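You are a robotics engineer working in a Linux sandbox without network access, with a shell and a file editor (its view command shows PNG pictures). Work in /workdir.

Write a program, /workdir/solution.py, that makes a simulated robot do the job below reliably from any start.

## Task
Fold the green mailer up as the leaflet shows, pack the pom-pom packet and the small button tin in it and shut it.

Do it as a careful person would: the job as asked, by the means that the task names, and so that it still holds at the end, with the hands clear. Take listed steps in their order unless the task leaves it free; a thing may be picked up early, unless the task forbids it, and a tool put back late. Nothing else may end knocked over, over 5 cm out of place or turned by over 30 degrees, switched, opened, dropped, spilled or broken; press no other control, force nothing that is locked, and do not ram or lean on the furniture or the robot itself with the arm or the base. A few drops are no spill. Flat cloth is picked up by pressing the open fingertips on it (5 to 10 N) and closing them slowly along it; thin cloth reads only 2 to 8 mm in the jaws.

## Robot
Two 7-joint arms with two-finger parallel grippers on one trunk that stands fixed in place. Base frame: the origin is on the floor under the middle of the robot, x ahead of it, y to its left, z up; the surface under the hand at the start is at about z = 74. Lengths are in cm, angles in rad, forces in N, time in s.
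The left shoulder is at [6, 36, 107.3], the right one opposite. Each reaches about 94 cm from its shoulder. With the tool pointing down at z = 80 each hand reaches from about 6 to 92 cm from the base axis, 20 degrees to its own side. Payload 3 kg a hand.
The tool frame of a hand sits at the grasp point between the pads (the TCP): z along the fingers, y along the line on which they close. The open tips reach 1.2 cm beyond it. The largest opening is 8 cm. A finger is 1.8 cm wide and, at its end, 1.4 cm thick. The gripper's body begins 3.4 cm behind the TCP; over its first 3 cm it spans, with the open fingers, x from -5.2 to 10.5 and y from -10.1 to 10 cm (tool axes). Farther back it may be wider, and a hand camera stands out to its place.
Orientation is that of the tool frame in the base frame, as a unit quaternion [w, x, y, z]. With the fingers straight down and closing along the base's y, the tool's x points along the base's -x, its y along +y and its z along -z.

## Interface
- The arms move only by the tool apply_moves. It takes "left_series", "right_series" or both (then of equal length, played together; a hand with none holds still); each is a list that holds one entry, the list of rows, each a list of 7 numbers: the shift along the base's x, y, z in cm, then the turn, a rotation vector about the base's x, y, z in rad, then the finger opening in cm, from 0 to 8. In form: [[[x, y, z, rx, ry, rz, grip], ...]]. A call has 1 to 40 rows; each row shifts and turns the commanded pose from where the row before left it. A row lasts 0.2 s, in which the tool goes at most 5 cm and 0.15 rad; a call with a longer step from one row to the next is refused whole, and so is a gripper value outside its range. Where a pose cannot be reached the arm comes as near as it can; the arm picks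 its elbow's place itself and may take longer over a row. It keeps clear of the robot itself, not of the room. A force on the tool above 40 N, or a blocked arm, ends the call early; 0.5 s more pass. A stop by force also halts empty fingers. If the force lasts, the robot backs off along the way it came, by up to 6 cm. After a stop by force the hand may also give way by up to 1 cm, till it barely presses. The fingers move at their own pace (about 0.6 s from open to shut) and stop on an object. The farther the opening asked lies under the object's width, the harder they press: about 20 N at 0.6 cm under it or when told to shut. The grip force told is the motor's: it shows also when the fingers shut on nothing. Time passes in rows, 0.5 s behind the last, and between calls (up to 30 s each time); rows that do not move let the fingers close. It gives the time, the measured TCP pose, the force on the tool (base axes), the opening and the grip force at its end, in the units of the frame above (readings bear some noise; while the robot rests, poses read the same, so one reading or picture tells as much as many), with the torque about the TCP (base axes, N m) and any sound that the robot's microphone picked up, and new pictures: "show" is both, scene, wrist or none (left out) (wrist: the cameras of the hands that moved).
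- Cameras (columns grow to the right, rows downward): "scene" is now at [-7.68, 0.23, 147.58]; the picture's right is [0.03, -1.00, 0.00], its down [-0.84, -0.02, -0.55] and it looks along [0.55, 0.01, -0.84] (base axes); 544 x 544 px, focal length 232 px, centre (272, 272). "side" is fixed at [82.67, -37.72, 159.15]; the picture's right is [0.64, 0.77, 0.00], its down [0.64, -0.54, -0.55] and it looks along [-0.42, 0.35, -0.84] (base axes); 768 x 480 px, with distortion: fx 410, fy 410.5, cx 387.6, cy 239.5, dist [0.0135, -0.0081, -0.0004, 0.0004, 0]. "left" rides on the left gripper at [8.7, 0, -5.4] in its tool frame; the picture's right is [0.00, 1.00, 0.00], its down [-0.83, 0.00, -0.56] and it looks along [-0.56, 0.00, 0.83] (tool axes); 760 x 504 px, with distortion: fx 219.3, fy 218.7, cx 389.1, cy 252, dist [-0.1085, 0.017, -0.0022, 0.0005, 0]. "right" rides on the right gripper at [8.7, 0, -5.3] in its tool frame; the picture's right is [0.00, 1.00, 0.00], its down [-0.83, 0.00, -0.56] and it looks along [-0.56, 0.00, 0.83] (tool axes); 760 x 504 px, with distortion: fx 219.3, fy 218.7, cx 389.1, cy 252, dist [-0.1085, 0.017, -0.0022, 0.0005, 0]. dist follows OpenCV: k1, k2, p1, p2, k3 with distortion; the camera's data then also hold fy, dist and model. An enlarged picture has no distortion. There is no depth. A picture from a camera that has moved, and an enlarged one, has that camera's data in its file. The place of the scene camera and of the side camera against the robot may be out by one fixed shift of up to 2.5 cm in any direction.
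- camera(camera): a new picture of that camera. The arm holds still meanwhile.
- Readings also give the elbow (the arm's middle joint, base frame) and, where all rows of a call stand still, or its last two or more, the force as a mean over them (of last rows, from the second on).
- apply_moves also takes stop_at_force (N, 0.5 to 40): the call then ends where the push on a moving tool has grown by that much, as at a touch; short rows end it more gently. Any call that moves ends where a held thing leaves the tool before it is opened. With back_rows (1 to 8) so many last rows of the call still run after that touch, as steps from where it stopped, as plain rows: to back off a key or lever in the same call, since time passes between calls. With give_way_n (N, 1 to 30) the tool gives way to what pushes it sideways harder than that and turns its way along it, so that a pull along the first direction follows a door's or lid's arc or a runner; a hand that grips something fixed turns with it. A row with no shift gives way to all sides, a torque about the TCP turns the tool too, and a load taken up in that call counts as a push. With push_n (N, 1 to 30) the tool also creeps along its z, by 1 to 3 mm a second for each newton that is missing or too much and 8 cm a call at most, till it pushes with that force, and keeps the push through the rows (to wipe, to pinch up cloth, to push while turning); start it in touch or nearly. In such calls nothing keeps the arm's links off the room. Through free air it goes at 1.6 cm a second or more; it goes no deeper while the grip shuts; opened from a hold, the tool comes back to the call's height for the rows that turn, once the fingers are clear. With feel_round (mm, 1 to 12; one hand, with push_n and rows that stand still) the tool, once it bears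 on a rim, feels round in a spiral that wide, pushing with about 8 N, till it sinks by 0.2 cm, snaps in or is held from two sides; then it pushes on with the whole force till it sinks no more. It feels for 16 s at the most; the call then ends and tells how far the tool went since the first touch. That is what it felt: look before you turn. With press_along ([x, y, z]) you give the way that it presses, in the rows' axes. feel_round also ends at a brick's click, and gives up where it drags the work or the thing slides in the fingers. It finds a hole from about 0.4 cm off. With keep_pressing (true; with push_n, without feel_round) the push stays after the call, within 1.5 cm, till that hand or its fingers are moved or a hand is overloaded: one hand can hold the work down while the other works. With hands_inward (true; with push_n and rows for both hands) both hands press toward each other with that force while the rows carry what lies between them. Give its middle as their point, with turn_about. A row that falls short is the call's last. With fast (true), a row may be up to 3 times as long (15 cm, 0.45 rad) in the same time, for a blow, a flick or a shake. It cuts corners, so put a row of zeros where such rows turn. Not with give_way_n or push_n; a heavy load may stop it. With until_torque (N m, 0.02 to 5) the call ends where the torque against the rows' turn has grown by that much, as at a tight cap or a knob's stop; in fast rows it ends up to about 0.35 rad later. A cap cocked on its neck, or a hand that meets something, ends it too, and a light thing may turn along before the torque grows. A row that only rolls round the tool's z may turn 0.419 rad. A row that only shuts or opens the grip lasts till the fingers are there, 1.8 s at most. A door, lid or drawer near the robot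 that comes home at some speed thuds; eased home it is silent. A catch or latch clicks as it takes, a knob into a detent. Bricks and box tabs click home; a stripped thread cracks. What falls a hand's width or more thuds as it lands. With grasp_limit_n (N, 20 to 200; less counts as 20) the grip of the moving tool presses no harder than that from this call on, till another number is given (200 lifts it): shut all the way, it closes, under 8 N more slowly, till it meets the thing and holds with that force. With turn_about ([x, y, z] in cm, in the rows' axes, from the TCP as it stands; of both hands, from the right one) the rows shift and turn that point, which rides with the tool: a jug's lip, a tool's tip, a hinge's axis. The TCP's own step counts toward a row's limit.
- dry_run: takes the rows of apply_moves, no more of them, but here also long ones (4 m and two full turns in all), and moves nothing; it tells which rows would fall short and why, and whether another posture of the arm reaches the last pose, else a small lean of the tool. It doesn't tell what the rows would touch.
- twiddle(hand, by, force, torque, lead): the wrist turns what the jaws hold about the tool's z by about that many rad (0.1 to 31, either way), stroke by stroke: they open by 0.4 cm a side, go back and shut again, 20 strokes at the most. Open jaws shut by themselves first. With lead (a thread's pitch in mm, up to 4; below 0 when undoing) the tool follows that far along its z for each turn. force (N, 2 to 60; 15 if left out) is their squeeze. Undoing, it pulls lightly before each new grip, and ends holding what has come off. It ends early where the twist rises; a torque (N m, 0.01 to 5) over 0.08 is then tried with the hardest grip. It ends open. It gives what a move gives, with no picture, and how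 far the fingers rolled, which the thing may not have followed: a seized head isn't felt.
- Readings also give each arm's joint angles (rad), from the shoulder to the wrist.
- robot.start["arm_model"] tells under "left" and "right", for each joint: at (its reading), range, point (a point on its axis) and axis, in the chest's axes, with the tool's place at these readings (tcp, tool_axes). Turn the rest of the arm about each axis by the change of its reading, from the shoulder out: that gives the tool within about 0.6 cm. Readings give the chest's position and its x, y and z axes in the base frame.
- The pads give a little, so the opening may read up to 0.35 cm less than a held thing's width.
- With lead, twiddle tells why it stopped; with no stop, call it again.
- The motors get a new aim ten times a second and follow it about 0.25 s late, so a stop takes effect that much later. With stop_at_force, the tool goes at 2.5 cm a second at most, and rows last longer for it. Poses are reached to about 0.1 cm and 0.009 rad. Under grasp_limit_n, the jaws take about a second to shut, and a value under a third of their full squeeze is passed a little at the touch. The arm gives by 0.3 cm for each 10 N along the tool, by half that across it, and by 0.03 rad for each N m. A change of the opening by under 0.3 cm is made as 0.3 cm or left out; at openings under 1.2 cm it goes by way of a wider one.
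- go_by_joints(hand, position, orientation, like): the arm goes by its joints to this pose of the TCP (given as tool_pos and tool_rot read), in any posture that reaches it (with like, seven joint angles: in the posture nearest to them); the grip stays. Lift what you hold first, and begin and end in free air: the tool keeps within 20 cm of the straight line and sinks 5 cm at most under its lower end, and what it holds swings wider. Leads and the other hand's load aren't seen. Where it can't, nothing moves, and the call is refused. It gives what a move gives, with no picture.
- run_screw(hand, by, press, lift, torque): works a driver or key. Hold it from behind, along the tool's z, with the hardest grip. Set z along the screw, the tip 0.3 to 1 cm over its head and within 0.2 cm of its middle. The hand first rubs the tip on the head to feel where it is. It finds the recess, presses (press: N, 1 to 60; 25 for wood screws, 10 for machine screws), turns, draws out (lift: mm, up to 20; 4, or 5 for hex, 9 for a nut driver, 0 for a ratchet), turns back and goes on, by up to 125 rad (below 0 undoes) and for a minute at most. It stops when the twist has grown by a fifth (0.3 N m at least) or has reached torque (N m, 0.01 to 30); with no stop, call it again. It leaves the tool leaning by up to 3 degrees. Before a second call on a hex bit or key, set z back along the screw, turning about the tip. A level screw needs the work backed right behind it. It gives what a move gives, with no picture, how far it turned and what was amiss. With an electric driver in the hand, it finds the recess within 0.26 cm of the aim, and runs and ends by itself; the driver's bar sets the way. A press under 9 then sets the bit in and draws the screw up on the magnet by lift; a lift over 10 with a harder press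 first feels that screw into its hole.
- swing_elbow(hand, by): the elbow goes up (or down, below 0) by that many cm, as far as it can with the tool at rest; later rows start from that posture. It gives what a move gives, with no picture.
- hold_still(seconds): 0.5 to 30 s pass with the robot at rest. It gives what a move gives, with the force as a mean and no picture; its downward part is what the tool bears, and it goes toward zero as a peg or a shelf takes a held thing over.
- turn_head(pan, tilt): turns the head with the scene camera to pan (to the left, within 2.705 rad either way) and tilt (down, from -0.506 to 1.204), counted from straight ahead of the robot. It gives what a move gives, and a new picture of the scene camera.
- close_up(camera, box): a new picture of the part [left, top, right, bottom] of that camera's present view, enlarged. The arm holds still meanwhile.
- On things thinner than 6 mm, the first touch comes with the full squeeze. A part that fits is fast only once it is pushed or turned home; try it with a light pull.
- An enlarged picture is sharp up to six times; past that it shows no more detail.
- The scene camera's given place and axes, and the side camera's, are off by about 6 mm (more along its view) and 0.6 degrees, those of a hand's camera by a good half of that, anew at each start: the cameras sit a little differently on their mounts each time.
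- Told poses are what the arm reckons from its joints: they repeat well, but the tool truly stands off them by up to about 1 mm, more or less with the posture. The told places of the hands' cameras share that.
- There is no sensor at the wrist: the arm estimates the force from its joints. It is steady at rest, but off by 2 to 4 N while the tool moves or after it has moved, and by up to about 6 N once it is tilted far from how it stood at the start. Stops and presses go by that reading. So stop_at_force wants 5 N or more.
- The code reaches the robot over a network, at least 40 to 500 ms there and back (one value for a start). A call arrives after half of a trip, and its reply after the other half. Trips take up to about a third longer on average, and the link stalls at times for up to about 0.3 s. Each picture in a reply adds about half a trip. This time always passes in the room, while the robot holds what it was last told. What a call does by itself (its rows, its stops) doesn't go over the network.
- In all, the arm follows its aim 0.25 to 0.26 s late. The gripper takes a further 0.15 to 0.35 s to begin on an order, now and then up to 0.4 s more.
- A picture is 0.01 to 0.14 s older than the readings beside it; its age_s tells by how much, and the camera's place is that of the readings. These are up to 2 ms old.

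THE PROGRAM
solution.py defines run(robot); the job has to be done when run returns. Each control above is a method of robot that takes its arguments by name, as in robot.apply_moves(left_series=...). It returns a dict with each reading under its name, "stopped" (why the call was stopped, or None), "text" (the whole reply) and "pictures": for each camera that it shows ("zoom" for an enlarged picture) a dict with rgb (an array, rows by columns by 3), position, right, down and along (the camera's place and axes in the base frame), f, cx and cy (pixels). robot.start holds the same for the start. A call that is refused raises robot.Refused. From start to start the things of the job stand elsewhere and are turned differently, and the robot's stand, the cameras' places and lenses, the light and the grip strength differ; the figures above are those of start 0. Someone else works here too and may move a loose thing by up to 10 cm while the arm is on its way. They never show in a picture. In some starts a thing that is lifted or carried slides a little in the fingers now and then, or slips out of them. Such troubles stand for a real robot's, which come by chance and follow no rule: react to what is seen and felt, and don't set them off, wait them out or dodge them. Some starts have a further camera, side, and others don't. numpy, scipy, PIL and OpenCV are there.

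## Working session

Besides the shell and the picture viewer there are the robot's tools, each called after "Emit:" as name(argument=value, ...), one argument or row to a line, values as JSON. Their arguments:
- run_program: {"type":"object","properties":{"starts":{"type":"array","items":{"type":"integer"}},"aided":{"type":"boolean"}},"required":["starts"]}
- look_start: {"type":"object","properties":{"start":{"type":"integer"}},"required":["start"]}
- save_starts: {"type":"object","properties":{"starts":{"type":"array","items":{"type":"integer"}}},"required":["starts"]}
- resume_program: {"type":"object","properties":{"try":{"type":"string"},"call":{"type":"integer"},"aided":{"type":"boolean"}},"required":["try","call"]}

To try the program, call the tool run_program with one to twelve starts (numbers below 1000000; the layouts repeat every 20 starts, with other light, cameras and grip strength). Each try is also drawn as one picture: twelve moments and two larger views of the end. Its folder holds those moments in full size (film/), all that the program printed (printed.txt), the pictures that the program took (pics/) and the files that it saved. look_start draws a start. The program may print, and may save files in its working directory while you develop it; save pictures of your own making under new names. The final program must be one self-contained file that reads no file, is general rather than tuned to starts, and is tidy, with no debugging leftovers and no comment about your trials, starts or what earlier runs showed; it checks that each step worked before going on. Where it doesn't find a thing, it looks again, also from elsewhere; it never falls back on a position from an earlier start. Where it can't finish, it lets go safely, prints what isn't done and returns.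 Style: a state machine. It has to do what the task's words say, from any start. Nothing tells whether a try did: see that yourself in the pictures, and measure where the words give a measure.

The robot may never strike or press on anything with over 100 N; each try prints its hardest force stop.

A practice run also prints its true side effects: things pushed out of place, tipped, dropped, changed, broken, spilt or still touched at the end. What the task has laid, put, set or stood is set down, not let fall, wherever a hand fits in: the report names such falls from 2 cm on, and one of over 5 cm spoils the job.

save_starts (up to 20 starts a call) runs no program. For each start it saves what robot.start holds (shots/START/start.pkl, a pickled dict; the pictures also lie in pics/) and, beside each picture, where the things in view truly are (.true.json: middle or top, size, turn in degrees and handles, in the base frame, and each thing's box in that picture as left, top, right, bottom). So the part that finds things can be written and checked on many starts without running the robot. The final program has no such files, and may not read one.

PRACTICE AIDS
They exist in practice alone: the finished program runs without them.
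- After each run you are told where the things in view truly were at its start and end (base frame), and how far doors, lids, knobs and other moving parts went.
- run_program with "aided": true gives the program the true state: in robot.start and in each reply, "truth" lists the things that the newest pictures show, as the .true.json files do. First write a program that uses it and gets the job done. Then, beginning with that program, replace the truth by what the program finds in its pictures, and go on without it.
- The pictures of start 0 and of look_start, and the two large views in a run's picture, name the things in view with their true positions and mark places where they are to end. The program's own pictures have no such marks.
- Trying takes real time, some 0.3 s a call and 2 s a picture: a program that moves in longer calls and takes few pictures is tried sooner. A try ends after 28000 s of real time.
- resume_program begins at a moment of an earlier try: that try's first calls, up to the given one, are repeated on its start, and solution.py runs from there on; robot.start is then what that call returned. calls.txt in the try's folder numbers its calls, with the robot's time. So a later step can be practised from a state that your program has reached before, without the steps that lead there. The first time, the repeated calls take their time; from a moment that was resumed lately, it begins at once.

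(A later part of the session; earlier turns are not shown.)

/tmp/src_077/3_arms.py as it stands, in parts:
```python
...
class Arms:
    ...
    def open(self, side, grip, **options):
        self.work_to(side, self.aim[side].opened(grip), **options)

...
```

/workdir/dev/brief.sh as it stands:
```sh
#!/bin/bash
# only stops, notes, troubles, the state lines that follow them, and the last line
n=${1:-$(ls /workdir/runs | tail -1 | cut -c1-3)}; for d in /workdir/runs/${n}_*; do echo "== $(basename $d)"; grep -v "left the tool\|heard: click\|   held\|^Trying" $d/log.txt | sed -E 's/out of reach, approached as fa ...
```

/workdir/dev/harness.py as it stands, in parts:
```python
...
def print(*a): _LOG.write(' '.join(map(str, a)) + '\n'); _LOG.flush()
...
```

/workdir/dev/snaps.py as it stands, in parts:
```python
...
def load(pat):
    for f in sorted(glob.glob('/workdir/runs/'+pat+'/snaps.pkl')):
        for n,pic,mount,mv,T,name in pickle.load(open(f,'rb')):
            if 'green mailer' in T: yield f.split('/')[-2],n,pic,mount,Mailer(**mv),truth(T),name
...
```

Emit:
run_program(
  starts=[58,42,45,46,41,44,47,53],
  aided=true,
)

```text
start 58: the program ran to its end; ended at 1019 s after 519 calls; force stops 0; side effects: none; picture: runs/079_start58/film.png
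truly, at the start (base frame, cm): green mailer middle [49.8, 8.2, 74.1], turned -87.0 degrees; pom-pom packet middle [60.0, 35.6, 74.9], turned -105.0 degrees; green mailer inside top [50.2, 8.2, 74.3], turned -87.0 degrees; small button tin middle [48.8, -37.9, 74.9], turned 73.0 degrees; green mailer left inner wall middle [48.9, 27.6, 74.1], turned to 0.0 degrees (shut 90.0, open 0.0); green mailer left back ear middle [58.0, 20.1, 74.1], turned to 0.0 degrees (shut 90.0, open 0.0); green mailer left wall top middle [49.1, 24.1, 74.1], turned to 0.0 degrees (shut 90.0, open 0.0); green mailer left lid wing middle [66.8, 19.5, 74.1], turned to 0.0 degrees (shut 90.0, open 0.0); green mailer left outer wall middle [49.2, 20.6, 74.1], turned to -0.0 degrees (shut 90.0, open 0.0); green mailer right inner wall middle [50.8, -11.2, 74.1], turned to 0.0 degrees (shut 90.0, open 0.0); end board middle [55.5, 55.3, 79.1], turned -90.0 degrees; green mailer right wall top middle [50.6, -7.8, 74.1], turned to 0.0 degrees (shut 90.0, open 0.0); green mailer left front ear middle [40.6, 19.2, 74.1], turned to -0.0 degrees (shut 90.0, open 0.0); green mailer back wall middle [58.7, 8.6, 74.1], turned to -0.0 degrees (shut 90.0, open 0.0); green mailer right back ear middle [59.0, -2.9, 74.1], turned to 0.0 degrees (shut 90.0, open 0.0); mailer leaflet middle [87.2, -6.8, 87.3], turned -99.0 degrees
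truly, at the end (base frame, cm): green mailer middle [52.2, 0.5, 74.1], turned -88.0 degrees; pom-pom packet middle [51.8, 3.2, 75.2], turned -179.0 degrees; green mailer inside top [52.6, 0.5, 74.3], turned -88.0 degrees; small button tin middle [52.5, -2.5, 75.2], turned 74.0 degrees; green mailer left wall top middle [52.0, 9.5, 80.5], turned to 81.5 degrees (shut 90.0, open 0.0); green mailer right wall top middle [52.5, -8.6, 80.5], turned to 80.4 degrees (shut 90.0, open 0.0); green mailer left outer wall middle [52.0, 9.8, 77.3], turned to 89.6 degrees (shut 90.0, open 0.0); green mailer left front ear middle [48.8, 9.4, 77.2], turned to 89.5 degrees (shut 90.0, open 0.0); green mailer left inner wall middle [52.0, 9.1, 77.5], turned to 97.8 degrees (shut 90.0, open 0.0); green mailer left lid wing middle [52.1, 8.5, 77.9], turned to 92.8 degrees (shut 90.0, open 0.0); green mailer right front ear middle [49.3, -8.6, 77.2], turned to 89.5 degrees (shut 90.0, open 0.0); green mailer right outer wall middle [52.5, -8.9, 77.3], turned to 89.6 degrees (shut 90.0, open 0.0); green mailer left back ear middle [55.1, 9.6, 77.1], turned to 89.5 degrees (shut 90.0, open 0.0); green mailer right inner wall middle [52.5, -8.2, 77.5], turned to 98.8 degrees (shut 90.0, open 0.0); green mailer right lid wing middle [52.6, -7.6, 77.9], turned to 93.7 degrees (shut 90.0, open 0.0); green mailer right back ear middle [55.6, -8.5, 77.1], turned to 89.5 degrees (shut 90.0, open 0.0)
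truly, parts that move: green mailer left inner wall turns from 90 (shut) to 0 (open) degrees: 0 at the start, 0 to 111.1 on the way, 97.8 at the end; green mailer left back ear turns from 90 (shut) to 0 (open) degrees: 0 at the start, -44.5 to 154.5 on the way, 89.5 at the end; green mailer left wall top turns from 90 (shut) to 0 (open) degrees: 0 at the start, -0.2 to 99.6 on the way, 81.5 at the end; green mailer left lid wing turns from 90 (shut) to 0 (open) degrees: 0 at the start, -2.8 to 159.1 on the way, 92.8 at the end; green mailer left outer wall turns from 90 (shut) to 0 (open) degrees: -0 at the start, -1.3 to 90.4 on the way, 89.6 at the end; green mailer right inner wall turns from 90 (shut) to 0 (open) degrees: 0 at the start, 0 to 110.8 on the way, 98.8 at the end; green mailer right wall top turns from 90 (shut) to 0 (open) degrees: 0 at the start, -0.2 to 99.1 on the way, 80.4 at the end; green mailer left front ear turns from 90 (shut) to 0 (open) degrees: -0 at the start, -40.3 to 140.6 on the way, 89.5 at the end

start 42: the program ran to its end; ended at 810 s after 428 calls; force stops 3, the hardest at 49 N; side effects: none; picture: runs/079_start42/film.png
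truly, at the start (base frame, cm): green mailer middle [49.3, 6.8, 74.1], turned -38.0 degrees; pom-pom packet middle [41.4, 33.7, 74.9], turned 85.0 degrees; green mailer inside top [49.5, 7.1, 74.3], turned -38.0 degrees; small button tin middle [42.7, -17.1, 74.9], turned -135.0 degrees; green mailer right front ear middle [53.0, -7.1, 74.1], turned to -0.0 degrees (shut 90.0, open 0.0); green mailer right outer wall middle [59.1, -0.9, 74.1], turned to -0.0 degrees (shut 90.0, open 0.0); green mailer front wall middle [43.9, -0.1, 74.1], turned to 0.0 degrees (shut 90.0, open 0.0); green mailer right wall top middle [61.9, -3.1, 74.1], turned to 0.0 degrees (shut 90.0, open 0.0); green mailer right inner wall middle [64.6, -5.2, 74.1], turned to 0.0 degrees (shut 90.0, open 0.0); green mailer left lid wing middle [51.8, 27.1, 74.1], turned to 0.0 degrees (shut 90.0, open 0.0); green mailer left back ear middle [45.6, 20.7, 74.1], turned to 0.0 degrees (shut 90.0, open 0.0); green mailer right back ear middle [63.7, 6.5, 74.1], turned to 0.0 degrees (shut 90.0, open 0.0); green mailer left inner wall middle [34.0, 18.8, 74.1], turned to 0.0 degrees (shut 90.0, open 0.0); green mailer back wall middle [54.7, 13.8, 74.1], turned to -0.0 degrees (shut 90.0, open 0.0); green mailer left wall top middle [36.7, 16.7, 74.1], turned to 0.0 degrees (shut 90.0, open 0.0); green mailer left front ear middle [34.9, 7.1, 74.1], turned to -0.0 degrees (shut 90.0, open 0.0)
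truly, at the end (base frame, cm): green mailer middle [52.8, -0.3, 74.1], turned -88.0 degrees; pom-pom packet middle [48.6, 13.6, 74.9], turned 1.0 degrees; green mailer inside top [53.2, -0.3, 74.3], turned -88.0 degrees; small button tin middle [57.1, -33.6, 74.9], turned -135.0 degrees; green mailer left lid wing middle [58.2, 10.4, 86.0], turned to -1.2 degrees (shut 90.0, open 0.0); green mailer right lid wing middle [59.0, -10.6, 86.0], turned to 0.2 degrees (shut 90.0, open 0.0); green mailer right wall top middle [53.1, -9.3, 80.5], turned to 89.1 degrees (shut 90.0, open 0.0); green mailer left wall top middle [52.4, 8.7, 80.4], turned to 92.7 degrees (shut 90.0, open 0.0); green mailer right outer wall middle [53.2, -9.6, 77.3], turned to 89.6 degrees (shut 90.0, open 0.0); green mailer left outer wall middle [52.4, 9.0, 77.3], turned to 89.6 degrees (shut 90.0, open 0.0); green mailer left front ear middle [49.3, 8.6, 77.2], turned to 89.5 degrees (shut 90.0, open 0.0); green mailer right inner wall middle [53.1, -8.9, 77.4], turned to 90.3 degrees (shut 90.0, open 0.0); green mailer left inner wall middle [52.5, 8.3, 77.3], turned to 86.7 degrees (shut 90.0, open 0.0); green mailer right back ear middle [56.3, -9.2, 77.2], turned to 89.5 degrees (shut 90.0, open 0.0); green mailer left back ear middle [55.6, 8.8, 77.2], turned to 89.5 degrees (shut 90.0, open 0.0); green mailer tuck flap middle [58.6, -0.1, 94.2], turned to 1.2 degrees (shut 90.0, open 0.0)
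truly, parts that move: green mailer right front ear turns from 90 (shut) to 0 (open) degrees: -0 at the start, -38.8 to 138.9 on the way, 89.5 at the end; green mailer right outer wall turns from 90 (shut) to 0 (open) degrees: -0 at the start, -0.3 to 90.4 on the way, 89.6 at the end; green mailer front wall turns from 90 (shut) to 0 (open) degrees: 0 at the start, 0 to 149.6 on the way, 89.6 at the end; green mailer right wall top turns from 90 (shut) to 0 (open) degrees: 0 at the start, -0.2 to 99.2 on the way, 89.1 at the end; green mailer right inner wall turns from 90 (shut) to 0 (open) degrees: 0 at the start, 0 to 105.3 on the way, 90.3 at the end; green mailer left lid wing turns from 90 (shut) to 0 (open) degrees: 0 at the start, -2.3 to 0.9 on the way, -1.2 at the end; green mailer left back ear turns from 90 (shut) to 0 (open) degrees: 0 at the start, -41 to 155 on the way, 89.5 at the end; green mailer right back ear turns from 90 (shut) to 0 (open) degrees: 0 at the start, -41 to 156.9 on the way, 89.5 at the end

start 45: the program ran to its end; ended at 1012 s after 502 calls; force stops 0; side effects: none; picture: runs/079_start45/film.png
truly, at the start (base frame, cm): green mailer middle [50.7, 2.2, 74.1], turned -99.0 degrees; pom-pom packet middle [71.7, 39.4, 74.9], turned -65.0 degrees; green mailer inside top [51.0, 2.1, 74.3], turned -99.0 degrees; small button tin middle [50.3, -29.6, 74.9], turned 24.0 degrees; holder rod middle [55.1, 65.2, 77.1], turned 89.0 degrees; green mailer right inner wall middle [47.5, -17.0, 74.1], turned to 0.0 degrees (shut 90.0, open 0.0); holder rod middle [60.3, 65.2, 77.1], turned 89.0 degrees; green mailer right back ear middle [57.4, -10.6, 74.1], turned to 0.0 degrees (shut 90.0, open 0.0);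 green mailer right wall top middle [48.1, -13.6, 74.1], turned to 0.0 degrees (shut 90.0, open 0.0); green mailer right lid wing middle [66.2, -11.0, 74.1], turned to 0.0 degrees (shut 90.0, open 0.0); green mailer right outer wall middle [48.6, -10.2, 74.1], turned to -0.0 degrees (shut 90.0, open 0.0); rod rest middle [60.5, 62.5, 75.5], turned -90.0 degrees; locking pin middle [66.3, 68.7, 76.6], turned -90.0 degrees; end board middle [60.5, 55.3, 79.1], turned -90.0 degrees; locking pin middle [66.3, 63.7, 76.6], turned -90.0 degrees; green mailer right front ear middle [40.3, -7.8, 74.1], turned to -0.0 degrees (shut 90.0, open 0.0)
truly, at the end (base frame, cm): green mailer middle [52.5, 0.7, 74.1], turned -88.0 degrees; pom-pom packet middle [52.4, 3.5, 75.2], turned 2.0 degrees; green mailer inside top [52.9, 0.7, 74.3], turned -88.0 degrees; small button tin middle [53.2, -2.3, 75.2], turned 24.0 degrees; green mailer left wall top middle [52.3, 9.7, 80.5], turned to 87.0 degrees (shut 90.0, open 0.0); green mailer right wall top middle [52.8, -8.4, 80.5], turned to 83.0 degrees (shut 90.0, open 0.0); green mailer left outer wall middle [52.2, 10.0, 77.3], turned to 89.6 degrees (shut 90.0, open 0.0); green mailer left front ear middle [49.1, 9.6, 77.2], turned to 89.5 degrees (shut 90.0, open 0.0); green mailer left lid wing middle [52.4, 8.8, 77.9], turned to 91.4 degrees (shut 90.0, open 0.0); green mailer left inner wall middle [52.3, 9.3, 77.4], turned to 92.3 degrees (shut 90.0, open 0.0); green mailer right front ear middle [49.6, -8.4, 77.2], turned to 89.5 degrees (shut 90.0, open 0.0); green mailer right outer wall middle [52.8, -8.7, 77.3], turned to 89.6 degrees (shut 90.0, open 0.0); green mailer left back ear middle [55.3, 9.7, 77.1], turned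 to 89.5 degrees (shut 90.0, open 0.0); green mailer right inner wall middle [52.7, -8.0, 77.4], turned to 96.3 degrees (shut 90.0, open 0.0); green mailer right lid wing middle [52.8, -7.4, 77.9], turned to 92.5 degrees (shut 90.0, open 0.0); green mailer right back ear middle [55.8, -8.3, 77.1], turned to 89.5 degrees (shut 90.0, open 0.0)
truly, parts that move: green mailer right inner wall turns from 90 (shut) to 0 (open) degrees: 0 at the start, 0 to 106.7 on the way, 96.3 at the end; green mailer right back ear turns from 90 (shut) to 0 (open) degrees: 0 at the start, -40.5 to 156.2 on the way, 89.5 at the end; green mailer right wall top turns from 90 (shut) to 0 (open) degrees: 0 at the start, -0.1 to 99.2 on the way, 83 at the end; green mailer right lid wing turns from 90 (shut) to 0 (open) degrees: 0 at the start, 0 to 158.7 on the way, 92.5 at the end; green mailer right outer wall turns from 90 (shut) to 0 (open) degrees: -0 at the start, -0.2 to 90.4 on the way, 89.6 at the end; green mailer right front ear turns from 90 (shut) to 0 (open) degrees: -0 at the start, -37.2 to 138.5 on the way, 89.5 at the end; green mailer left inner wall turns from 90 (shut) to 0 (open) degrees: 0 at the start, 0 to 110.7 on the way, 92.3 at the end; green mailer left wall top turns from 90 (shut) to 0 (open) degrees: 0 at the start, -0.2 to 99.6 on the way, 87 at the end

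start 46: the program ran to its end; ended at 1073 s after 513 calls; force stops 0; side effects: none; picture: runs/079_start46/film.png
truly, at the start (base frame, cm): green mailer middle [51.9, -11.8, 74.1], turned -9.0 degrees; pom-pom packet middle [61.2, 23.8, 74.9], turned 44.0 degrees; green mailer inside top [51.9, -11.4, 74.3], turned -9.0 degrees; small button tin middle [44.7, -28.2, 74.9], turned -164.0 degrees; green mailer tuck flap middle [55.7, 13.6, 74.1], turned to -0.0 degrees (shut 90.0, open 0.0); green mailer front wall middle [50.6, -20.5, 74.1], turned to 0.0 degrees (shut 90.0, open 0.0); green mailer right lid wing middle [64.9, 3.9, 74.1], turned to 0.0 degrees (shut 90.0, open 0.0); green mailer lid middle [54.5, 5.4, 74.1], turned to -0.0 degrees (shut 90.0, open 0.0); green mailer right front ear middle [62.0, -22.1, 74.1], turned to -0.0 degrees (shut 90.0, open 0.0); green mailer left front ear middle [39.2, -18.7, 74.1], turned to -0.0 degrees (shut 90.0, open 0.0); green mailer right outer wall middle [64.2, -13.7, 74.1], turned to -0.0 degrees (shut 90.0, open 0.0); green mailer left outer wall middle [39.5, -10.0, 74.1], turned to -0.0 degrees (shut 90.0, open 0.0); green mailer left lid wing middle [44.1, 7.0, 74.1], turned to 0.0 degrees (shut 90.0, open 0.0); green mailer right wall top middle [67.7, -14.2, 74.1], turned to 0.0 degrees (shut 90.0, open 0.0); end board middle [55.5, 50.3, 79.1], turned -90.0 degrees; green mailer right back ear middle [64.5, -5.0, 74.1], turned to 0.0 degrees (shut 90.0, open 0.0)
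truly, at the end (base frame, cm): green mailer middle [52.4, 0.9, 74.1], turned -88.0 degrees; pom-pom packet middle [53.0, 4.0, 75.2], turned 3.0 degrees; green mailer inside top [52.8, 0.9, 74.3], turned -88.0 degrees; small button tin middle [52.4, -2.1, 75.2], turned -161.0 degrees; green mailer left wall top middle [52.0, 9.9, 80.5], turned to 87.7 degrees (shut 90.0, open 0.0); green mailer right wall top middle [52.7, -8.1, 80.5], turned to 80.9 degrees (shut 90.0, open 0.0); green mailer left outer wall middle [52.0, 10.2, 77.3], turned to 89.6 degrees (shut 90.0, open 0.0); green mailer left front ear middle [48.9, 9.8, 77.2], turned to 89.5 degrees (shut 90.0, open 0.0); green mailer left inner wall middle [52.1, 9.5, 77.4], turned to 91.7 degrees (shut 90.0, open 0.0); green mailer left lid wing middle [52.2, 8.9, 77.9], turned to 93.9 degrees (shut 90.0, open 0.0); green mailer left back ear middle [55.1, 10.0, 77.1], turned to 89.5 degrees (shut 90.0, open 0.0); green mailer right front ear middle [49.6, -8.2, 77.2], turned to 89.5 degrees (shut 90.0, open 0.0); green mailer right outer wall middle [52.7, -8.5, 77.3], turned to 89.6 degrees (shut 90.0, open 0.0); green mailer right inner wall middle [52.7, -7.7, 77.5], turned to 98.3 degrees (shut 90.0, open 0.0); green mailer right lid wing middle [52.8, -7.2, 77.9], turned to 93.2 degrees (shut 90.0, open 0.0); green mailer right back ear middle [55.8, -8.0, 77.1], turned to 89.5 degrees (shut 90.0, open 0.0)
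truly, parts that move: green mailer tuck flap turns from 90 (shut) to 0 (open) degrees: -0 at the start, -0 to 117.4 on the way, 88.4 at the end; green mailer front wall turns from 90 (shut) to 0 (open) degrees: 0 at the start, 0 to 151 on the way, 89.2 at the end; green mailer right lid wing turns from 90 (shut) to 0 (open) degrees: 0 at the start, 0 to 159.5 on the way, 93.2 at the end; green mailer lid turns from 90 (shut) to 0 (open) degrees: -0 at the start, -39.7 to 91.2 on the way, 91.2 at the end; green mailer right front ear turns from 90 (shut) to 0 (open) degrees: -0 at the start, -44.5 to 141.9 on the way, 89.5 at the end; green mailer left front ear turns from 90 (shut) to 0 (open) degrees: -0 at the start, -44.5 to 137.1 on the way, 89.5 at the end; green mailer right outer wall turns from 90 (shut) to 0 (open) degrees: -0 at the start, -1.5 to 90.4 on the way, 89.6 at the end; green mailer left outer wall turns from 90 (shut) to 0 (open) degrees: -0 at the start, -0.8 to 90.4 on the way, 89.6 at the end

start 41: the program ran to its end; ended at 1031 s after 445 calls; force stops 1, the hardest at 40 N; side effects: none; picture: runs/079_start41/film.png
truly, at the start (base frame, cm): green mailer middle [39.3, 3.2, 74.1], turned -61.0 degrees; pom-pom packet middle [45.2, 46.1, 74.9], turned -170.0 degrees; green mailer inside top [39.7, 3.4, 74.3], turned -61.0 degrees; small button tin middle [37.2, -24.9, 74.9], turned 80.0 degrees; green mailer left lid wing middle [49.5, 21.0, 74.1], turned to 0.0 degrees (shut 90.0, open 0.0); green mailer right inner wall middle [48.8, -13.7, 74.1], turned to 0.0 degrees (shut 90.0, open 0.0); green mailer right wall top middle [47.2, -10.7, 74.1], turned to 0.0 degrees (shut 90.0, open 0.0); green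 mailer right back ear middle [52.5, -2.6, 74.1], turned to 0.0 degrees (shut 90.0, open 0.0); green mailer tuck flap middle [61.8, 15.8, 74.1], turned to -0.0 degrees (shut 90.0, open 0.0); green mailer right outer wall middle [45.5, -7.7, 74.1], turned to -0.0 degrees (shut 90.0, open 0.0); green mailer right lid wing middle [59.7, 2.6, 74.1], turned to 0.0 degrees (shut 90.0, open 0.0); green mailer left back ear middle [41.3, 17.5, 74.1], turned to 0.0 degrees (shut 90.0, open 0.0); green mailer lid middle [54.6, 11.8, 74.1], turned to -0.0 degrees (shut 90.0, open 0.0); end board middle [45.5, 60.3, 79.1], turned -90.0 degrees; mailer leaflet middle [80.6, 6.8, 87.3], turned -91.0 degrees; green mailer right front ear middle [37.4, -11.0, 74.1], turned to -0.0 degrees (shut 90.0, open 0.0)
truly, at the end (base frame, cm): green mailer middle [53.1, 1.0, 74.1], turned -86.0 degrees; pom-pom packet middle [56.9, 33.6, 74.9], turned -125.0 degrees; green mailer inside top [53.5, 1.0, 74.3], turned -86.0 degrees; small button tin middle [56.9, -33.5, 74.9], turned 80.0 degrees; green mailer left lid wing middle [58.2, 11.9, 86.0], turned to -1.0 degrees (shut 90.0, open 0.0); green mailer left wall top middle [52.1, 14.1, 79.4], turned to 54.6 degrees (shut 90.0, open 0.0); green mailer left inner wall middle [52.4, 11.0, 80.4], turned to 61.6 degrees (shut 90.0, open 0.0); green mailer right lid wing middle [59.8, -9.1, 86.0], turned to 0.0 degrees (shut 90.0, open 0.0); green mailer left outer wall middle [52.3, 12.3, 76.6], turned to 50.9 degrees (shut 90.0, open 0.0); green mailer right wall top middle [53.8, -8.0, 80.5], turned to 83.1 degrees (shut 90.0, open 0.0); green mailer left front ear middle [49.3, 9.8, 77.2], turned to 86.9 degrees (shut 90.0, open 0.0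); green mailer left back ear middle [55.6, 10.3, 77.2], turned to 88.6 degrees (shut 90.0, open 0.0); green mailer tuck flap middle [59.1, 1.4, 94.2], turned to 1.1 degrees (shut 90.0, open 0.0); green mailer right front ear middle [50.7, -8.2, 77.2], turned to 89.5 degrees (shut 90.0, open 0.0); green mailer right outer wall middle [53.8, -8.3, 77.3], turned to 89.6 degrees (shut 90.0, open 0.0); green mailer right inner wall middle [53.8, -7.6, 77.4], turned to 96.2 degrees (shut 90.0, open 0.0)
truly, parts that move: green mailer left lid wing turns from 90 (shut) to 0 (open) degrees: 0 at the start, -2.8 to 0.9 on the way, -1 at the end; green mailer right inner wall turns from 90 (shut) to 0 (open) degrees: 0 at the start, 0 to 113.2 on the way, 96.2 at the end; green mailer right wall top turns from 90 (shut) to 0 (open) degrees: 0 at the start, -0.2 to 99 on the way, 83.1 at the end; green mailer right back ear turns from 90 (shut) to 0 (open) degrees: 0 at the start, -42.6 to 155.8 on the way, 89.5 at the end; green mailer tuck flap turns from 90 (shut) to 0 (open) degrees: -0 at the start, -0 to 4.4 on the way, 1.1 at the end; green mailer right outer wall turns from 90 (shut) to 0 (open) degrees: -0 at the start, -0.2 to 90.4 on the way, 89.6 at the end; green mailer right lid wing turns from 90 (shut) to 0 (open) degrees: 0 at the start, 0 to 0 on the way, 0 at the end; green mailer left back ear turns from 90 (shut) to 0 (open) degrees: 0 at the start, -42.6 to 152.5 on the way, 88.6 at the end

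start 44: the program ran to its end; ended at 1016 s after 538 calls; force stops 0; side effects: none; picture: runs/079_start44/film.png
truly, at the start (base frame, cm): green mailer middle [62.1, 2.3, 74.1], turned 54.0 degrees; pom-pom packet middle [64.1, 29.1, 74.9], turned -32.0 degrees; green mailer inside top [61.8, 2.5, 74.3], turned 54.0 degrees; small button tin middle [64.0, -24.6, 74.9], turned -9.0 degrees; green mailer left inner wall middle [50.7, -13.5, 74.1], turned to 0.0 degrees (shut 90.0, open 0.0); green mailer right lid wing middle [54.1, 21.0, 74.1], turned to 0.0 degrees (shut 90.0, open 0.0); end board middle [65.5, 50.3, 79.1], turned -90.0 degrees; green mailer left wall top middle [52.7, -10.7, 74.1], turned to 0.0 degrees (shut 90.0, open 0.0); green mailer right back ear middle [61.8, 16.6, 74.1], turned to 0.0 degrees (shut 90.0, open 0.0); green mailer left outer wall middle [54.8, -7.9, 74.1], turned to -0.0 degrees (shut 90.0, open 0.0); green mailer left front ear middle [62.4, -12.1, 74.1], turned to -0.0 degrees (shut 90.0, open 0.0); green mailer right inner wall middle [73.5, 18.0, 74.1], turned to 0.0 degrees (shut 90.0, open 0.0); green mailer right wall top middle [71.5, 15.2, 74.1], turned to 0.0 degrees (shut 90.0, open 0.0); green mailer left back ear middle [48.4, -2.0, 74.1], turned to 0.0 degrees (shut 90.0, open 0.0); green mailer lid middle [48.0, 12.5, 74.1], turned to -0.0 degrees (shut 90.0, open 0.0); green mailer tuck flap middle [41.3, 17.3, 74.1], turned to -0.0 degrees (shut 90.0, open 0.0)
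truly, at the end (base frame, cm): green mailer middle [52.9, 0.0, 74.1], turned -89.0 degrees; pom-pom packet middle [53.0, 2.8, 75.2], turned 0.0 degrees; green mailer inside top [53.3, 0.1, 74.3], turned -89.0 degrees; small button tin middle [53.0, -2.9, 75.2], turned -8.0 degrees; green mailer left wall top middle [52.7, 9.1, 80.5], turned to 82.3 degrees (shut 90.0, open 0.0); green mailer right wall top middle [53.0, -9.0, 80.5], turned to 80.6 degrees (shut 90.0, open 0.0); green mailer left front ear middle [49.6, 9.0, 77.2], turned to 89.5 degrees (shut 90.0, open 0.0); green mailer left outer wall middle [52.7, 9.4, 77.3], turned to 89.6 degrees (shut 90.0, open 0.0); green mailer right front ear middle [49.8, -9.0, 77.2], turned to 89.5 degrees (shut 90.0, open 0.0); green mailer right outer wall middle [53.0, -9.3, 77.3], turned to 89.6 degrees (shut 90.0, open 0.0); green mailer left inner wall middle [52.7, 8.7, 77.4], turned to 97.0 degrees (shut 90.0, open 0.0); green mailer left lid wing middle [52.8, 8.1, 77.9], turned to 93.2 degrees (shut 90.0, open 0.0); green mailer right inner wall middle [53.0, -8.6, 77.5], turned to 98.7 degrees (shut 90.0, open 0.0); green mailer right lid wing middle [53.1, -8.0, 77.9], turned to 93.6 degrees (shut 90.0, open 0.0); green mailer left back ear middle [55.8, 9.1, 77.1], turned to 89.5 degrees (shut 90.0, open 0.0); green mailer right back ear middle [56.1, -8.9, 77.1], turned to 89.5 degrees (shut 90.0, open 0.0)
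truly, parts that move: green mailer left inner wall turns from 90 (shut) to 0 (open) degrees: 0 at the start, 0 to 112.6 on the way, 97 at the end; green mailer right lid wing turns from 90 (shut) to 0 (open) degrees: 0 at the start, 0 to 160.8 on the way, 93.6 at the end; green mailer left wall top turns from 90 (shut) to 0 (open) degrees: 0 at the start, -0.2 to 99.6 on the way, 82.3 at the end; green mailer right back ear turns from 90 (shut) to 0 (open) degrees: 0 at the start, -37.1 to 155.8 on the way, 89.5 at the end; green mailer left outer wall turns from 90 (shut) to 0 (open) degrees: -0 at the start, -0.7 to 90.4 on the way, 89.6 at the end; green mailer left front ear turns from 90 (shut) to 0 (open) degrees: -0 at the start, -40 to 139.6 on the way, 89.5 at the end; green mailer right inner wall turns from 90 (shut) to 0 (open) degrees: 0 at the start, 0 to 111 on the way, 98.7 at the end; green mailer right wall top turns from 90 (shut) to 0 (open) degrees: 0 at the start, -0.2 to 97.9 on the way, 80.6 at the end

start 47: the program ran to its end; ended at 1380 s after 730 calls; force stops 2, the hardest at 40 N; side effects: none; picture: runs/079_start47/film.png
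truly, at the start (base frame, cm): green mailer middle [49.4, 13.0, 74.1], turned -161.0 degrees; pom-pom packet middle [46.5, 32.6, 74.9], turned 130.0 degrees; green mailer inside top [49.6, 12.6, 74.3], turned -161.0 degrees; small button tin middle [39.8, -18.2, 74.9], turned -161.0 degrees; green mailer left front ear middle [57.4, 24.9, 74.1], turned to -0.0 degrees (shut 90.0, open 0.0); green mailer front wall middle [46.5, 21.2, 74.1], turned to 0.0 degrees (shut 90.0, open 0.0); green mailer left outer wall middle [61.2, 17.1, 74.1], turned to -0.0 degrees (shut 90.0, open 0.0); green mailer tuck flap middle [57.9, -11.3, 74.1], turned to -0.0 degrees (shut 90.0, open 0.0); green mailer right front ear middle [35.7, 17.3, 74.1], turned to -0.0 degrees (shut 90.0, open 0.0); green mailer left wall top middle [64.5, 18.2, 74.1], turned to 0.0 degrees (shut 90.0, open 0.0); green mailer left lid wing middle [65.1, -0.1, 74.1], turned to 0.0 degrees (shut 90.0, open 0.0); mailer leaflet middle [84.3, 5.6, 87.3], turned -98.0 degrees; green mailer left inner wall middle [67.8, 19.4, 74.1], turned to 0.0 degrees (shut 90.0, open 0.0); green mailer lid middle [55.2, -3.5, 74.1], turned to -0.0 degrees (shut 90.0, open 0.0); end board middle [50.5, 65.3, 79.1], turned -90.0 degrees; green mailer left back ear middle [63.1, 8.6, 74.1], turned to 0.0 degrees (shut 90.0, open 0.0)
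truly, at the end (base frame, cm): green mailer middle [52.7, 0.7, 74.1], turned -87.0 degrees; pom-pom packet middle [52.0, 3.5, 75.2], turned -176.0 degrees; green mailer inside top [53.1, 0.7, 74.3], turned -87.0 degrees; small button tin middle [53.5, -2.2, 75.2], turned -157.0 degrees; green mailer left wall top middle [52.2, 9.7, 80.5], turned to 89.1 degrees (shut 90.0, open 0.0); green mailer right wall top middle [53.2, -8.3, 80.5], turned to 82.9 degrees (shut 90.0, open 0.0); green mailer left outer wall middle [52.1, 10.0, 77.3], turned to 89.6 degrees (shut 90.0, open 0.0); green mailer left front ear middle [49.0, 9.5, 77.2], turned to 89.5 degrees (shut 90.0, open 0.0); green mailer left lid wing middle [52.3, 8.8, 77.9], turned to 92.7 degrees (shut 90.0, open 0.0); green mailer left inner wall middle [52.2, 9.3, 77.4], turned to 90.3 degrees (shut 90.0, open 0.0); green mailer left back ear middle [55.2, 9.9, 77.1], turned to 89.5 degrees (shut 90.0, open 0.0); green mailer right front ear middle [50.1, -8.5, 77.2], turned to 89.5 degrees (shut 90.0, open 0.0); green mailer right outer wall middle [53.3, -8.6, 77.3], turned to 89.6 degrees (shut 90.0, open 0.0); green mailer right inner wall middle [53.2, -8.0, 77.4], turned to 97.2 degrees (shut 90.0, open 0.0); green mailer right lid wing middle [53.3, -7.5, 77.9], turned to 90.8 degrees (shut 90.0, open 0.0); green mailer right back ear middle [56.3, -8.1, 77.1], turned to 89.5 degrees (shut 90.0, open 0.0)
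truly, parts that move: green mailer left front ear turns from 90 (shut) to 0 (open) degrees: -0 at the start, -38.2 to 140 on the way, 89.5 at the end; green mailer front wall turns from 90 (shut) to 0 (open) degrees: 0 at the start, 0 to 149.4 on the way, 89.2 at the end; green mailer left outer wall turns from 90 (shut) to 0 (open) degrees: -0 at the start, -2 to 90.4 on the way, 89.6 at the end; green mailer tuck flap turns from 90 (shut) to 0 (open) degrees: -0 at the start, -0 to 112.3 on the way, 88.4 at the end; green mailer right front ear turns from 90 (shut) to 0 (open) degrees: -0 at the start, -38.2 to 142 on the way, 89.5 at the end; green mailer left wall top turns from 90 (shut) to 0 (open) degrees: 0 at the start, -0.1 to 99.4 on the way, 89.1 at the end; green mailer left lid wing turns from 90 (shut) to 0 (open) degrees: 0 at the start, -3.2 to 159.1 on the way, 92.7 at the end; green mailer left inner wall turns from 90 (shut) to 0 (open) degrees: 0 at the start, 0 to 109 on the way, 90.3 at the end

start 53: the program ran to its end; ended at 1091 s after 509 calls; force stops 0; side effects: none; picture: runs/079_start53/film.png
truly, at the start (base frame, cm): green mailer middle [41.0, 3.8, 74.1], turned -109.0 degrees; pom-pom packet middle [35.8, 29.4, 74.9], turned 108.0 degrees; green mailer inside top [41.4, 3.7, 74.3], turned -109.0 degrees; small button tin middle [37.2, -32.4, 74.9], turned -41.0 degrees; green mailer right lid wing middle [54.0, -11.9, 74.1], turned to 0.0 degrees (shut 90.0, open 0.0); green mailer tuck flap middle [65.3, -4.7, 74.1], turned to -0.0 degrees (shut 90.0, open 0.0); mailer leaflet middle [80.2, 0.4, 87.3], turned -87.0 degrees; green mailer lid middle [57.5, -1.9, 74.1], turned to -0.0 degrees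 (shut 90.0, open 0.0); green mailer right back ear middle [45.4, -9.9, 74.1], turned to 0.0 degrees (shut 90.0, open 0.0); green mailer back wall middle [49.3, 0.9, 74.1], turned to -0.0 degrees (shut 90.0, open 0.0); green mailer left lid wing middle [61.0, 8.0, 74.1], turned to 0.0 degrees (shut 90.0, open 0.0); green mailer left inner wall middle [47.4, 22.1, 74.1], turned to 0.0 degrees (shut 90.0, open 0.0); end board middle [45.5, 55.3, 79.1], turned -90.0 degrees; green mailer right outer wall middle [36.9, -8.0, 74.1], turned to -0.0 degrees (shut 90.0, open 0.0); green mailer right wall top middle [35.7, -11.3, 74.1], turned to 0.0 degrees (shut 90.0, open 0.0); green mailer right inner wall middle [34.6, -14.5, 74.1], turned to 0.0 degrees (shut 90.0, open 0.0)
truly, at the end (base frame, cm): green mailer middle [52.5, 0.0, 74.1], turned -88.0 degrees; pom-pom packet middle [52.4, 2.9, 75.2], turned -178.0 degrees; green mailer inside top [52.9, 0.0, 74.3], turned -88.0 degrees; small button tin middle [52.4, -3.0, 75.2], turned -41.0 degrees; green mailer left wall top middle [52.3, 9.0, 80.5], turned to 85.6 degrees (shut 90.0, open 0.0); green mailer right wall top middle [52.8, -9.0, 80.5], turned to 81.9 degrees (shut 90.0, open 0.0); green mailer right front ear middle [49.6, -9.1, 77.2], turned to 89.5 degrees (shut 90.0, open 0.0); green mailer left outer wall middle [52.3, 9.4, 77.3], turned to 89.6 degrees (shut 90.0, open 0.0); green mailer left front ear middle [49.1, 8.9, 77.2], turned to 89.5 degrees (shut 90.0, open 0.0); green mailer right outer wall middle [52.8, -9.3, 77.3], turned to 89.6 degrees (shut 90.0, open 0.0); green mailer left lid wing middle [52.4, 8.1, 77.9], turned to 91.8 degrees (shut 90.0, open 0.0); green mailer left inner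 wall middle [52.3, 8.6, 77.4], turned to 93.8 degrees (shut 90.0, open 0.0); green mailer right inner wall middle [52.8, -8.6, 77.4], turned to 97.4 degrees (shut 90.0, open 0.0); green mailer right lid wing middle [52.9, -8.1, 77.9], turned to 91.8 degrees (shut 90.0, open 0.0); green mailer left back ear middle [55.4, 9.1, 77.1], turned to 89.5 degrees (shut 90.0, open 0.0); green mailer right back ear middle [55.9, -8.9, 77.1], turned to 89.9 degrees (shut 90.0, open 0.0)
truly, parts that move: green mailer right lid wing turns from 90 (shut) to 0 (open) degrees: 0 at the start, 0 to 157 on the way, 91.8 at the end; green mailer tuck flap turns from 90 (shut) to 0 (open) degrees: -0 at the start, -0 to 115.2 on the way, 88.4 at the end; green mailer lid turns from 90 (shut) to 0 (open) degrees: -0 at the start, -39.3 to 91.2 on the way, 91.2 at the end; green mailer right back ear turns from 90 (shut) to 0 (open) degrees: 0 at the start, -42.7 to 160.1 on the way, 89.9 at the end; green mailer back wall turns from 90 (shut) to 0 (open) degrees: -0 at the start, -0 to 152 on the way, 91.1 at the end; green mailer left lid wing turns from 90 (shut) to 0 (open) degrees: 0 at the start, -2.5 to 157 on the way, 91.8 at the end; green mailer left inner wall turns from 90 (shut) to 0 (open) degrees: 0 at the start, 0 to 110.3 on the way, 93.8 at the end; green mailer right outer wall turns from 90 (shut) to 0 (open) degrees: -0 at the start, -0.2 to 90.4 on the way, 89.6 at the end
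```

```bash
cd /workdir; dev/brief.sh
```

```text
== 079_start41
  #336 STOP row 3 (left hand): LIMIT 40 N 
  !! Trouble row 3 (left hand): LIMIT 40 N; the play:1057 work_to:563 move:557 move_both:544
16 [317] lock the left inner wall t=776 F29 e32 m21l7 (52.5,0.3,2.4) err(0.1,-0.2,0.4) back=88 front=90 Lbe=90 Rbe=90 Lfe=90 Rfe=90 Lo=89 Ro=90 Lt=73 Rt=83 Li=100 Ri=96 
    #365 look (52.5,0.6,2.3) err(-0.1,-0.0,0.3) q0.27 n65 back~89 left outer~92
  !! Trouble the mailer isn't seen as it should look check_folds:1024 _look2:1527 look:1020
15 [345] raise the left outer wall t=840 F8 e33 m26l4 (52.5,0.6,2.3) err(-0.1,-0.0,0.3) back=88 front=90 Lbe=89 Rbe=90 Lfe=87 Rfe=90 Ro=90 Rt=83 Li=62 Ri=96 ~89 ~92 
    #390 look (52.7,0.6,3.1) err(-0.1,-0.2,0.1) q0.27 n70 back~89 left outer~77
  !! Trouble the mailer isn't seen as it should look check_folds:1024 _look2:1527 look:1020
15 [371] raise the left outer wall t=898 F6 e33 m26l4 (52.7,0.6,3.1) err(-0.1,-0.2,0.1) back=89 front=90 Lbe=89 Rbe=90 Lfe=87 Rfe=90 Ro=90 Rt=83 Li=62 Ri=96 ~89 ~77 
    #415 look (53.0,0.8,3.7) err(-0.0,-0.1,0.7) q0.30 n77 back~89 left outer~77
  !! Trouble the mailer isn't seen as it should look check_folds:1024 _look2:1527 look:1020
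15 [396] raise the left outer wall t=957 F6 e33 m26l4 (53.0,0.8,3.7) err(-0.0,-0.1,0.7) back=89 front=90 Lbe=89 Rbe=90 Lfe=87 Rfe=90 Ro=90 Rt=83 Li=62 Ri=96 ~89 ~77 
    #440 look (53.2,0.9,4.0) err(0.1,-0.1,-0.0) q0.33 n79 back~89 left outer~76
  !! Trouble the mailer isn't seen as it should look check_folds:1024 _look2:1527 look:1020
15 [421] raise the left outer wall t=1016 F7 e33 m26l4 (53.2,0.9,4.0) err(0.1,-0.1,-0.0) back=89 front=90 Lbe=89 Rbe=90 Lfe=87 Rfe=90 Ro=90 Rt=83 Li=62 Ri=96 ~89 ~76 
Not done: raise the left outer wall; lock the left inner wall; let go of the left wall; pack the pom-pom packet; pack the button tin; fold the right wing; fold the left wing; fold the tuck flap; shut 
== 079_start42
  #387 STOP row 3 (left hand): LIMIT 40 N 
  !! Trouble row 3 (left hand): LIMIT 40 N; the pack:1315 pick:1251 move:557 move_both:544
18 [375] pack the pom-pom packet t=756 F6 e34 m26l4 (52.8,0.1,1.3) err(0.1,0.1,-0.7) back=89 front=90 Lbe=90 Lfe=90 Lo=90 Lt=91 Rt=89 Li=88 Ri=90 
  #405 STOP row 3 (left hand): LIMIT 49 N 
  !! Trouble row 3 (left hand): LIMIT 49 N; the pack:1315 pick:1251 move:557 move_both:544
18 [393] pack the pom-pom packet t=779 F5 e34 m26l4 (52.8,-0.1,1.7) err(0.1,-0.1,-0.3) back=89 front=90 Lbe=90 Lfe=90 Lo=90 Lt=93 Rt=89 Li=86 Ri=90 
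  #423 STOP row 3 (left hand): LIMIT 40 N 
  !! Trouble row 3 (left hand): LIMIT 40 N; the pack:1315 pick:1251 move:557 move_both:544
18 [411] pack the pom-pom packet t=801 F6 e34 m26l4 (52.7,-0.2,2.2) err(-0.1,0.1,0.2) back=89 front=90 Lbe=90 Lfe=90 Lo=90 Lt=93 Rt=89 Li=87 Ri=90 
Not done: pack the pom-pom packet; pack the button tin; fold the right wing; fold the left wing; fold the tuck flap; shut the lid
== 079_start44
    side view q0.99 (52.6,0.3,-0.3) lid~93 back 88
    side view q0.99 (53.1,0.0,1.0) lid~97 flap~90 back 88
23 [490] shut the lid t=1016 F18 e36 m25r4 (53.1,0.0,1.0) err(0.2,0.0,-0.0) Lw=93 Rw=94 back=91 front=89 Lbe=90 Rbe=90 Lfe=90 Rfe=90 Lo=90 Ro=90 Lt=82 Rt=81 Li=97 Ri=99 ~97 ~90 
The mailer is folded, packed and shut.
== 079_start45
  !! Trouble the button tin isn't under the hand pack:1315 pick:1254
19 [357] pack the button tin t=743 F1 e36 m26l4 (52.8,0.4,1.4) err(0.2,0.0,0.4) back=89 front=90 Lbe=90 Rbe=90 Lfe=90 Rfe=90 Lo=90 Ro=90 Lt=88 Rt=82 Li=91 Ri=97 
    side view q1.00 (52.2,-0.0,1.6) lid~89 back 88
    side view q0.98 (52.7,0.6,1.7) lid~98 flap~90 back 88
23 [453] shut the lid t=1011 F19 e36 m25r4 (52.7,0.6,1.7) err(0.2,-0.1,-0.3) Lw=91 Rw=92 back=91 front=89 Lbe=90 Rbe=90 Lfe=90 Rfe=90 Lo=90 Ro=90 Lt=87 Rt=83 Li=92 Ri=96 ~98 ~90 
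The mailer is folded, packed and shut.
== 079_start46
    side view q1.00 (52.6,1.2,2.0) lid~102 back 88
    side view q0.98 (52.6,1.0,2.2) lid~98 flap~90 back 88
23 [464] shut the lid t=1072 F16 e36 m25r4 (52.6,1.0,2.2) err(0.2,0.1,0.2) Lw=94 Rw=93 back=91 front=89 Lbe=90 Rbe=90 Lfe=90 Rfe=90 Lo=90 Ro=90 Lt=88 Rt=81 Li=92 Ri=98 ~98 ~90 
The mailer is folded, packed and shut.
== 079_start47
  #139 STOP row 8 (left hand): LIMIT 40 N 
  #296 STOP row 9 (left hand): LIMIT 40 N 
2 [52] square the blank to the ta t=523 F4 e35 m4l4 (35.9,3.8,-9.0) err(-0.1,0.2,0.0)  
    side view q0.60 (53.0,0.4,2.8) lid~96 back 88
    side view q0.98 (52.7,0.8,4.0) lid~98 flap~90 back 88
23 [681] shut the lid t=1380 F13 e36 m25r4 (52.7,0.8,4.0) err(-0.0,0.1,1.0) Lw=93 Rw=91 back=91 front=89 Lbe=90 Rbe=90 Lfe=90 Rfe=90 Lo=90 Ro=90 Lt=89 Rt=83 Li=90 Ri=97 ~98 ~90 
The mailer is folded, packed and shut.
== 079_start53
    side view q0.99 (52.2,0.5,2.1) lid~102 back 88
    side view q0.97 (52.8,-0.0,1.8) lid~98 flap~90 back 88
23 [460] shut the lid t=1091 F14 e36 m25r4 (52.8,-0.0,1.8) err(0.3,-0.0,-0.2) Lw=92 Rw=92 back=91 front=89 Lbe=90 Rbe=90 Lfe=90 Rfe=90 Lo=90 Ro=90 Lt=86 Rt=82 Li=94 Ri=97 ~98 ~90 
The mailer is folded, packed and shut.
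== 079_start58
    side view q1.00 (52.4,0.2,1.6) lid~88 back 88
    side view q0.99 (52.4,0.5,1.9) lid~98 flap~90 back 88
23 [470] shut the lid t=1019 F14 e36 m24r4 (52.4,0.5,1.9) err(0.2,0.0,-0.1) Lw=93 Rw=94 back=91 front=89 Lbe=90 Rbe=90 Lfe=90 Rfe=90 Lo=90 Ro=90 Lt=82 Rt=80 Li=98 Ri=99 ~98 ~90 
The mailer is folded, packed and shut.
```

```bash
cd /workdir; cut -c1-150 runs/079_start42/log.txt | head -32; cat > /tmp/sn.py <<'E'
import pickle,sys
S=pickle.load(open(sys.argv[1]+'/snaps.pkl','rb'))
last=None
for n,pic,mount,m,T,cur in S:
    x=[(T[k]['centre'],T[k]['yaw']) for k in ('pom-pom packet','small button tin') if k in T]
    if x!=last: print(n,cur[:20],x)
    last=x
E
python3 /tmp/sn.py runs/079_start42
```

```text
0 [0] find the mailer t=20 F2 e38 m26l4 (49.3,6.7,51.7) err(-0.0,-0.1,-0.3)  Table(z=74.0, edge=32.99999999999993, far=79.49999999999993)
1 [13] make room for the blank t=47 F3 e37 m26l4 (49.3,6.7,51.7) err(-0.0,-0.1,-0.3)  
2 [34] square the blank to the ta t=118 F3 e34 m26l4 (42.2,2.5,1.2) err(-0.0,-0.1,0.2)  
3 [71] make room for the hands t=142 F2 e34 m12l4 (42.2,2.5,1.2) err(-0.0,-0.1,0.2)  
4 [91] raise the front wall t=196 F23 e37 m21r4 (42.3,2.5,1.7) err(-0.0,-0.1,-0.3) front=88 Lfe=-18 Rfe=-18 ~88 
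5 [113] loosen the back wall t=266 F16 e34 m24r4 (47.7,-0.1,0.1) err(0.2,-0.1,0.1) back=28 front=90 Lfe=-18 Rfe=-18 ~28 ~92 
6 [150] raise the back wall t=326 F26 e37 m23l4 (47.4,-0.1,-0.8) err(0.1,-0.1,0.2) back=89 front=85 Lbe=-18 Lfe=-18 ~90 ~85 
7 [174] bring the mailer within ea t=354 F2 e34 m23l4 (52.1,0.0,0.5) err(-0.0,-0.1,0.5) back=85 front=88 Lbe=-18 Rbe=-18 Lfe=-18 Rfe=-18 ~86 ~88 
8 [190] turn in the right back ear t=397 F16 e34 m26l4 (52.0,0.0,0.2) err(-0.1,-0.1,0.2) back=71 front=87 Lbe=-18 Lfe=-18 Rfe=-18 ~70 ~88 ~92 
9 [209] turn in the right front ea t=423 F2 e36 m26r4 (52.1,0.0,0.4) err(0.0,-0.1,0.4) back=71 front=77 Lbe=-18 Lfe=-18 ~71 ~79 ~81 
10 [218] turn in the left back ear t=470 F16 e36 m26l4 (52.0,0.1,0.9) err(-0.0,-0.1,-0.1) back=68 front=77 Rbe=92 Lfe=-18 Rfe=80 ~68 ~80 ~91 
11 [238] turn in the left front ear t=496 F2 e35 m26l4 (52.1,0.1,0.6) err(0.0,-0.1,-0.4) back=68 front=77 Rbe=92 Rfe=80 ~68 ~80 ~81 
12 [247] raise the right outer wall t=562 F8 e36 m26l4 (52.3,0.3,1.1) err(0.1,-0.1,0.1) back=82 front=90 Lbe=91 Rbe=92 Lfe=82 Rfe=85 Ro=43 ~83 ~43 
  #286 STOP stopped in row 2 (right hand): the held thing left the tool; the commanded pose is now the measured one
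  #294 NOTE heard: click, click
13 [275] lock the right inner wall t=605 F28 e36 m22r4 (52.3,0.3,1.1) err(-0.1,-0.1,0.1) back=88 front=88 Lbe=90 Rbe=90 Lfe=82 Rfe=90 Ro=90 Rt=90 Ri=9
14 [298] let go of the right wall t=616 F2 e34 m26l4 (52.5,0.3,1.2) err(0.1,-0.1,0.2) back=88 front=88 Lbe=90 Rbe=90 Lfe=82 Rfe=90 Ro=90 Rt=89 Ri=90 ~
15 [305] raise the left outer wall t=656 F5 e33 m26l4 (52.6,0.2,1.2) err(0.0,-0.2,0.2) back=88 front=90 Lbe=90 Rbe=90 Lfe=86 Rfe=90 Lo=45 Ro=90 Ri=90 
  #332 STOP stopped in row 3 (left hand): the held thing left the tool; the commanded pose is now the measured one
  #340 STOP stopped in row 5 (left hand): the held thing left the tool; the commanded pose is now the measured one
16 [323] lock the left inner wall t=695 F21 e32 m21l4 (52.6,0.2,1.2) err(-0.1,0.0,0.2) back=89 front=90 Lbe=90 Rbe=90 Lfe=90 Rfe=90 Lo=90 Ro=90 Lt=80 
17 [342] let go of the left wall t=706 F2 e34 m26l4 (52.8,0.1,1.3) err(0.1,-0.1,0.3) back=89 front=89 Lbe=90 Rbe=90 Lfe=90 Rfe=90 Lo=90 Ro=90 Lt=84 Rt
  #364 STOP stopped in row 10 (left hand): the held thing left the tool; the commanded pose is now the measured one
  !! Dropped stopped in row 10 (left hand): the held thing left the tool; the commanded pose is now the measured one pack:1317 move:557 move_both:541
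18 [349] pack the pom-pom packet t=725 F3 e34 m22l7 (52.8,0.1,1.4) err(0.1,-0.1,0.4) back=89 front=90 Lbe=90 Lfe=90 Lo=90 Lt=84 Rt=89 Li=95 Ri=90 
Trying to pack the pom-pom packet: stopped in row 10 (left hand): the held thing left the tool; the commanded pose is now the measured one
   held: in box None None [-3.84 13.62  0.9 ]
  #387 STOP stopped in row 3 (left hand): the force on the tool passed its limit at 40 N (the readings are from after the 
  !! Trouble stopped in row 3 (left hand): the force on the tool passed its limit at 40 N (the readings are from after the stop); the pack:1315 pick:1
18 [375] pack the pom-pom packet t=756 F6 e34 m26l4 (52.8,0.1,1.3) err(0.1,0.1,-0.7) back=89 front=90 Lbe=90 Lfe=90 Lo=90 Lt=91 Rt=89 Li=88 Ri=90 
Trying to pack the pom-pom packet: stopped in row 3 (left hand): the force on the tool passed its limit at 40 N (the readings are from after the stop)
   held: in box None None [-3.77 13.83  0.9 ]
35 square the blank to  [([41.4, 33.7, 74.9], 85.0), ([57.1, -33.6, 74.9], -135.0)]
113 raise the front wall [([57.0, 33.6, 74.9], 55.0), ([57.1, -33.6, 74.9], -135.0)]
375 pack the pom-pom pac [([48.6, 13.6, 74.9], 1.0), ([57.1, -33.6, 74.9], -135.0)]
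```

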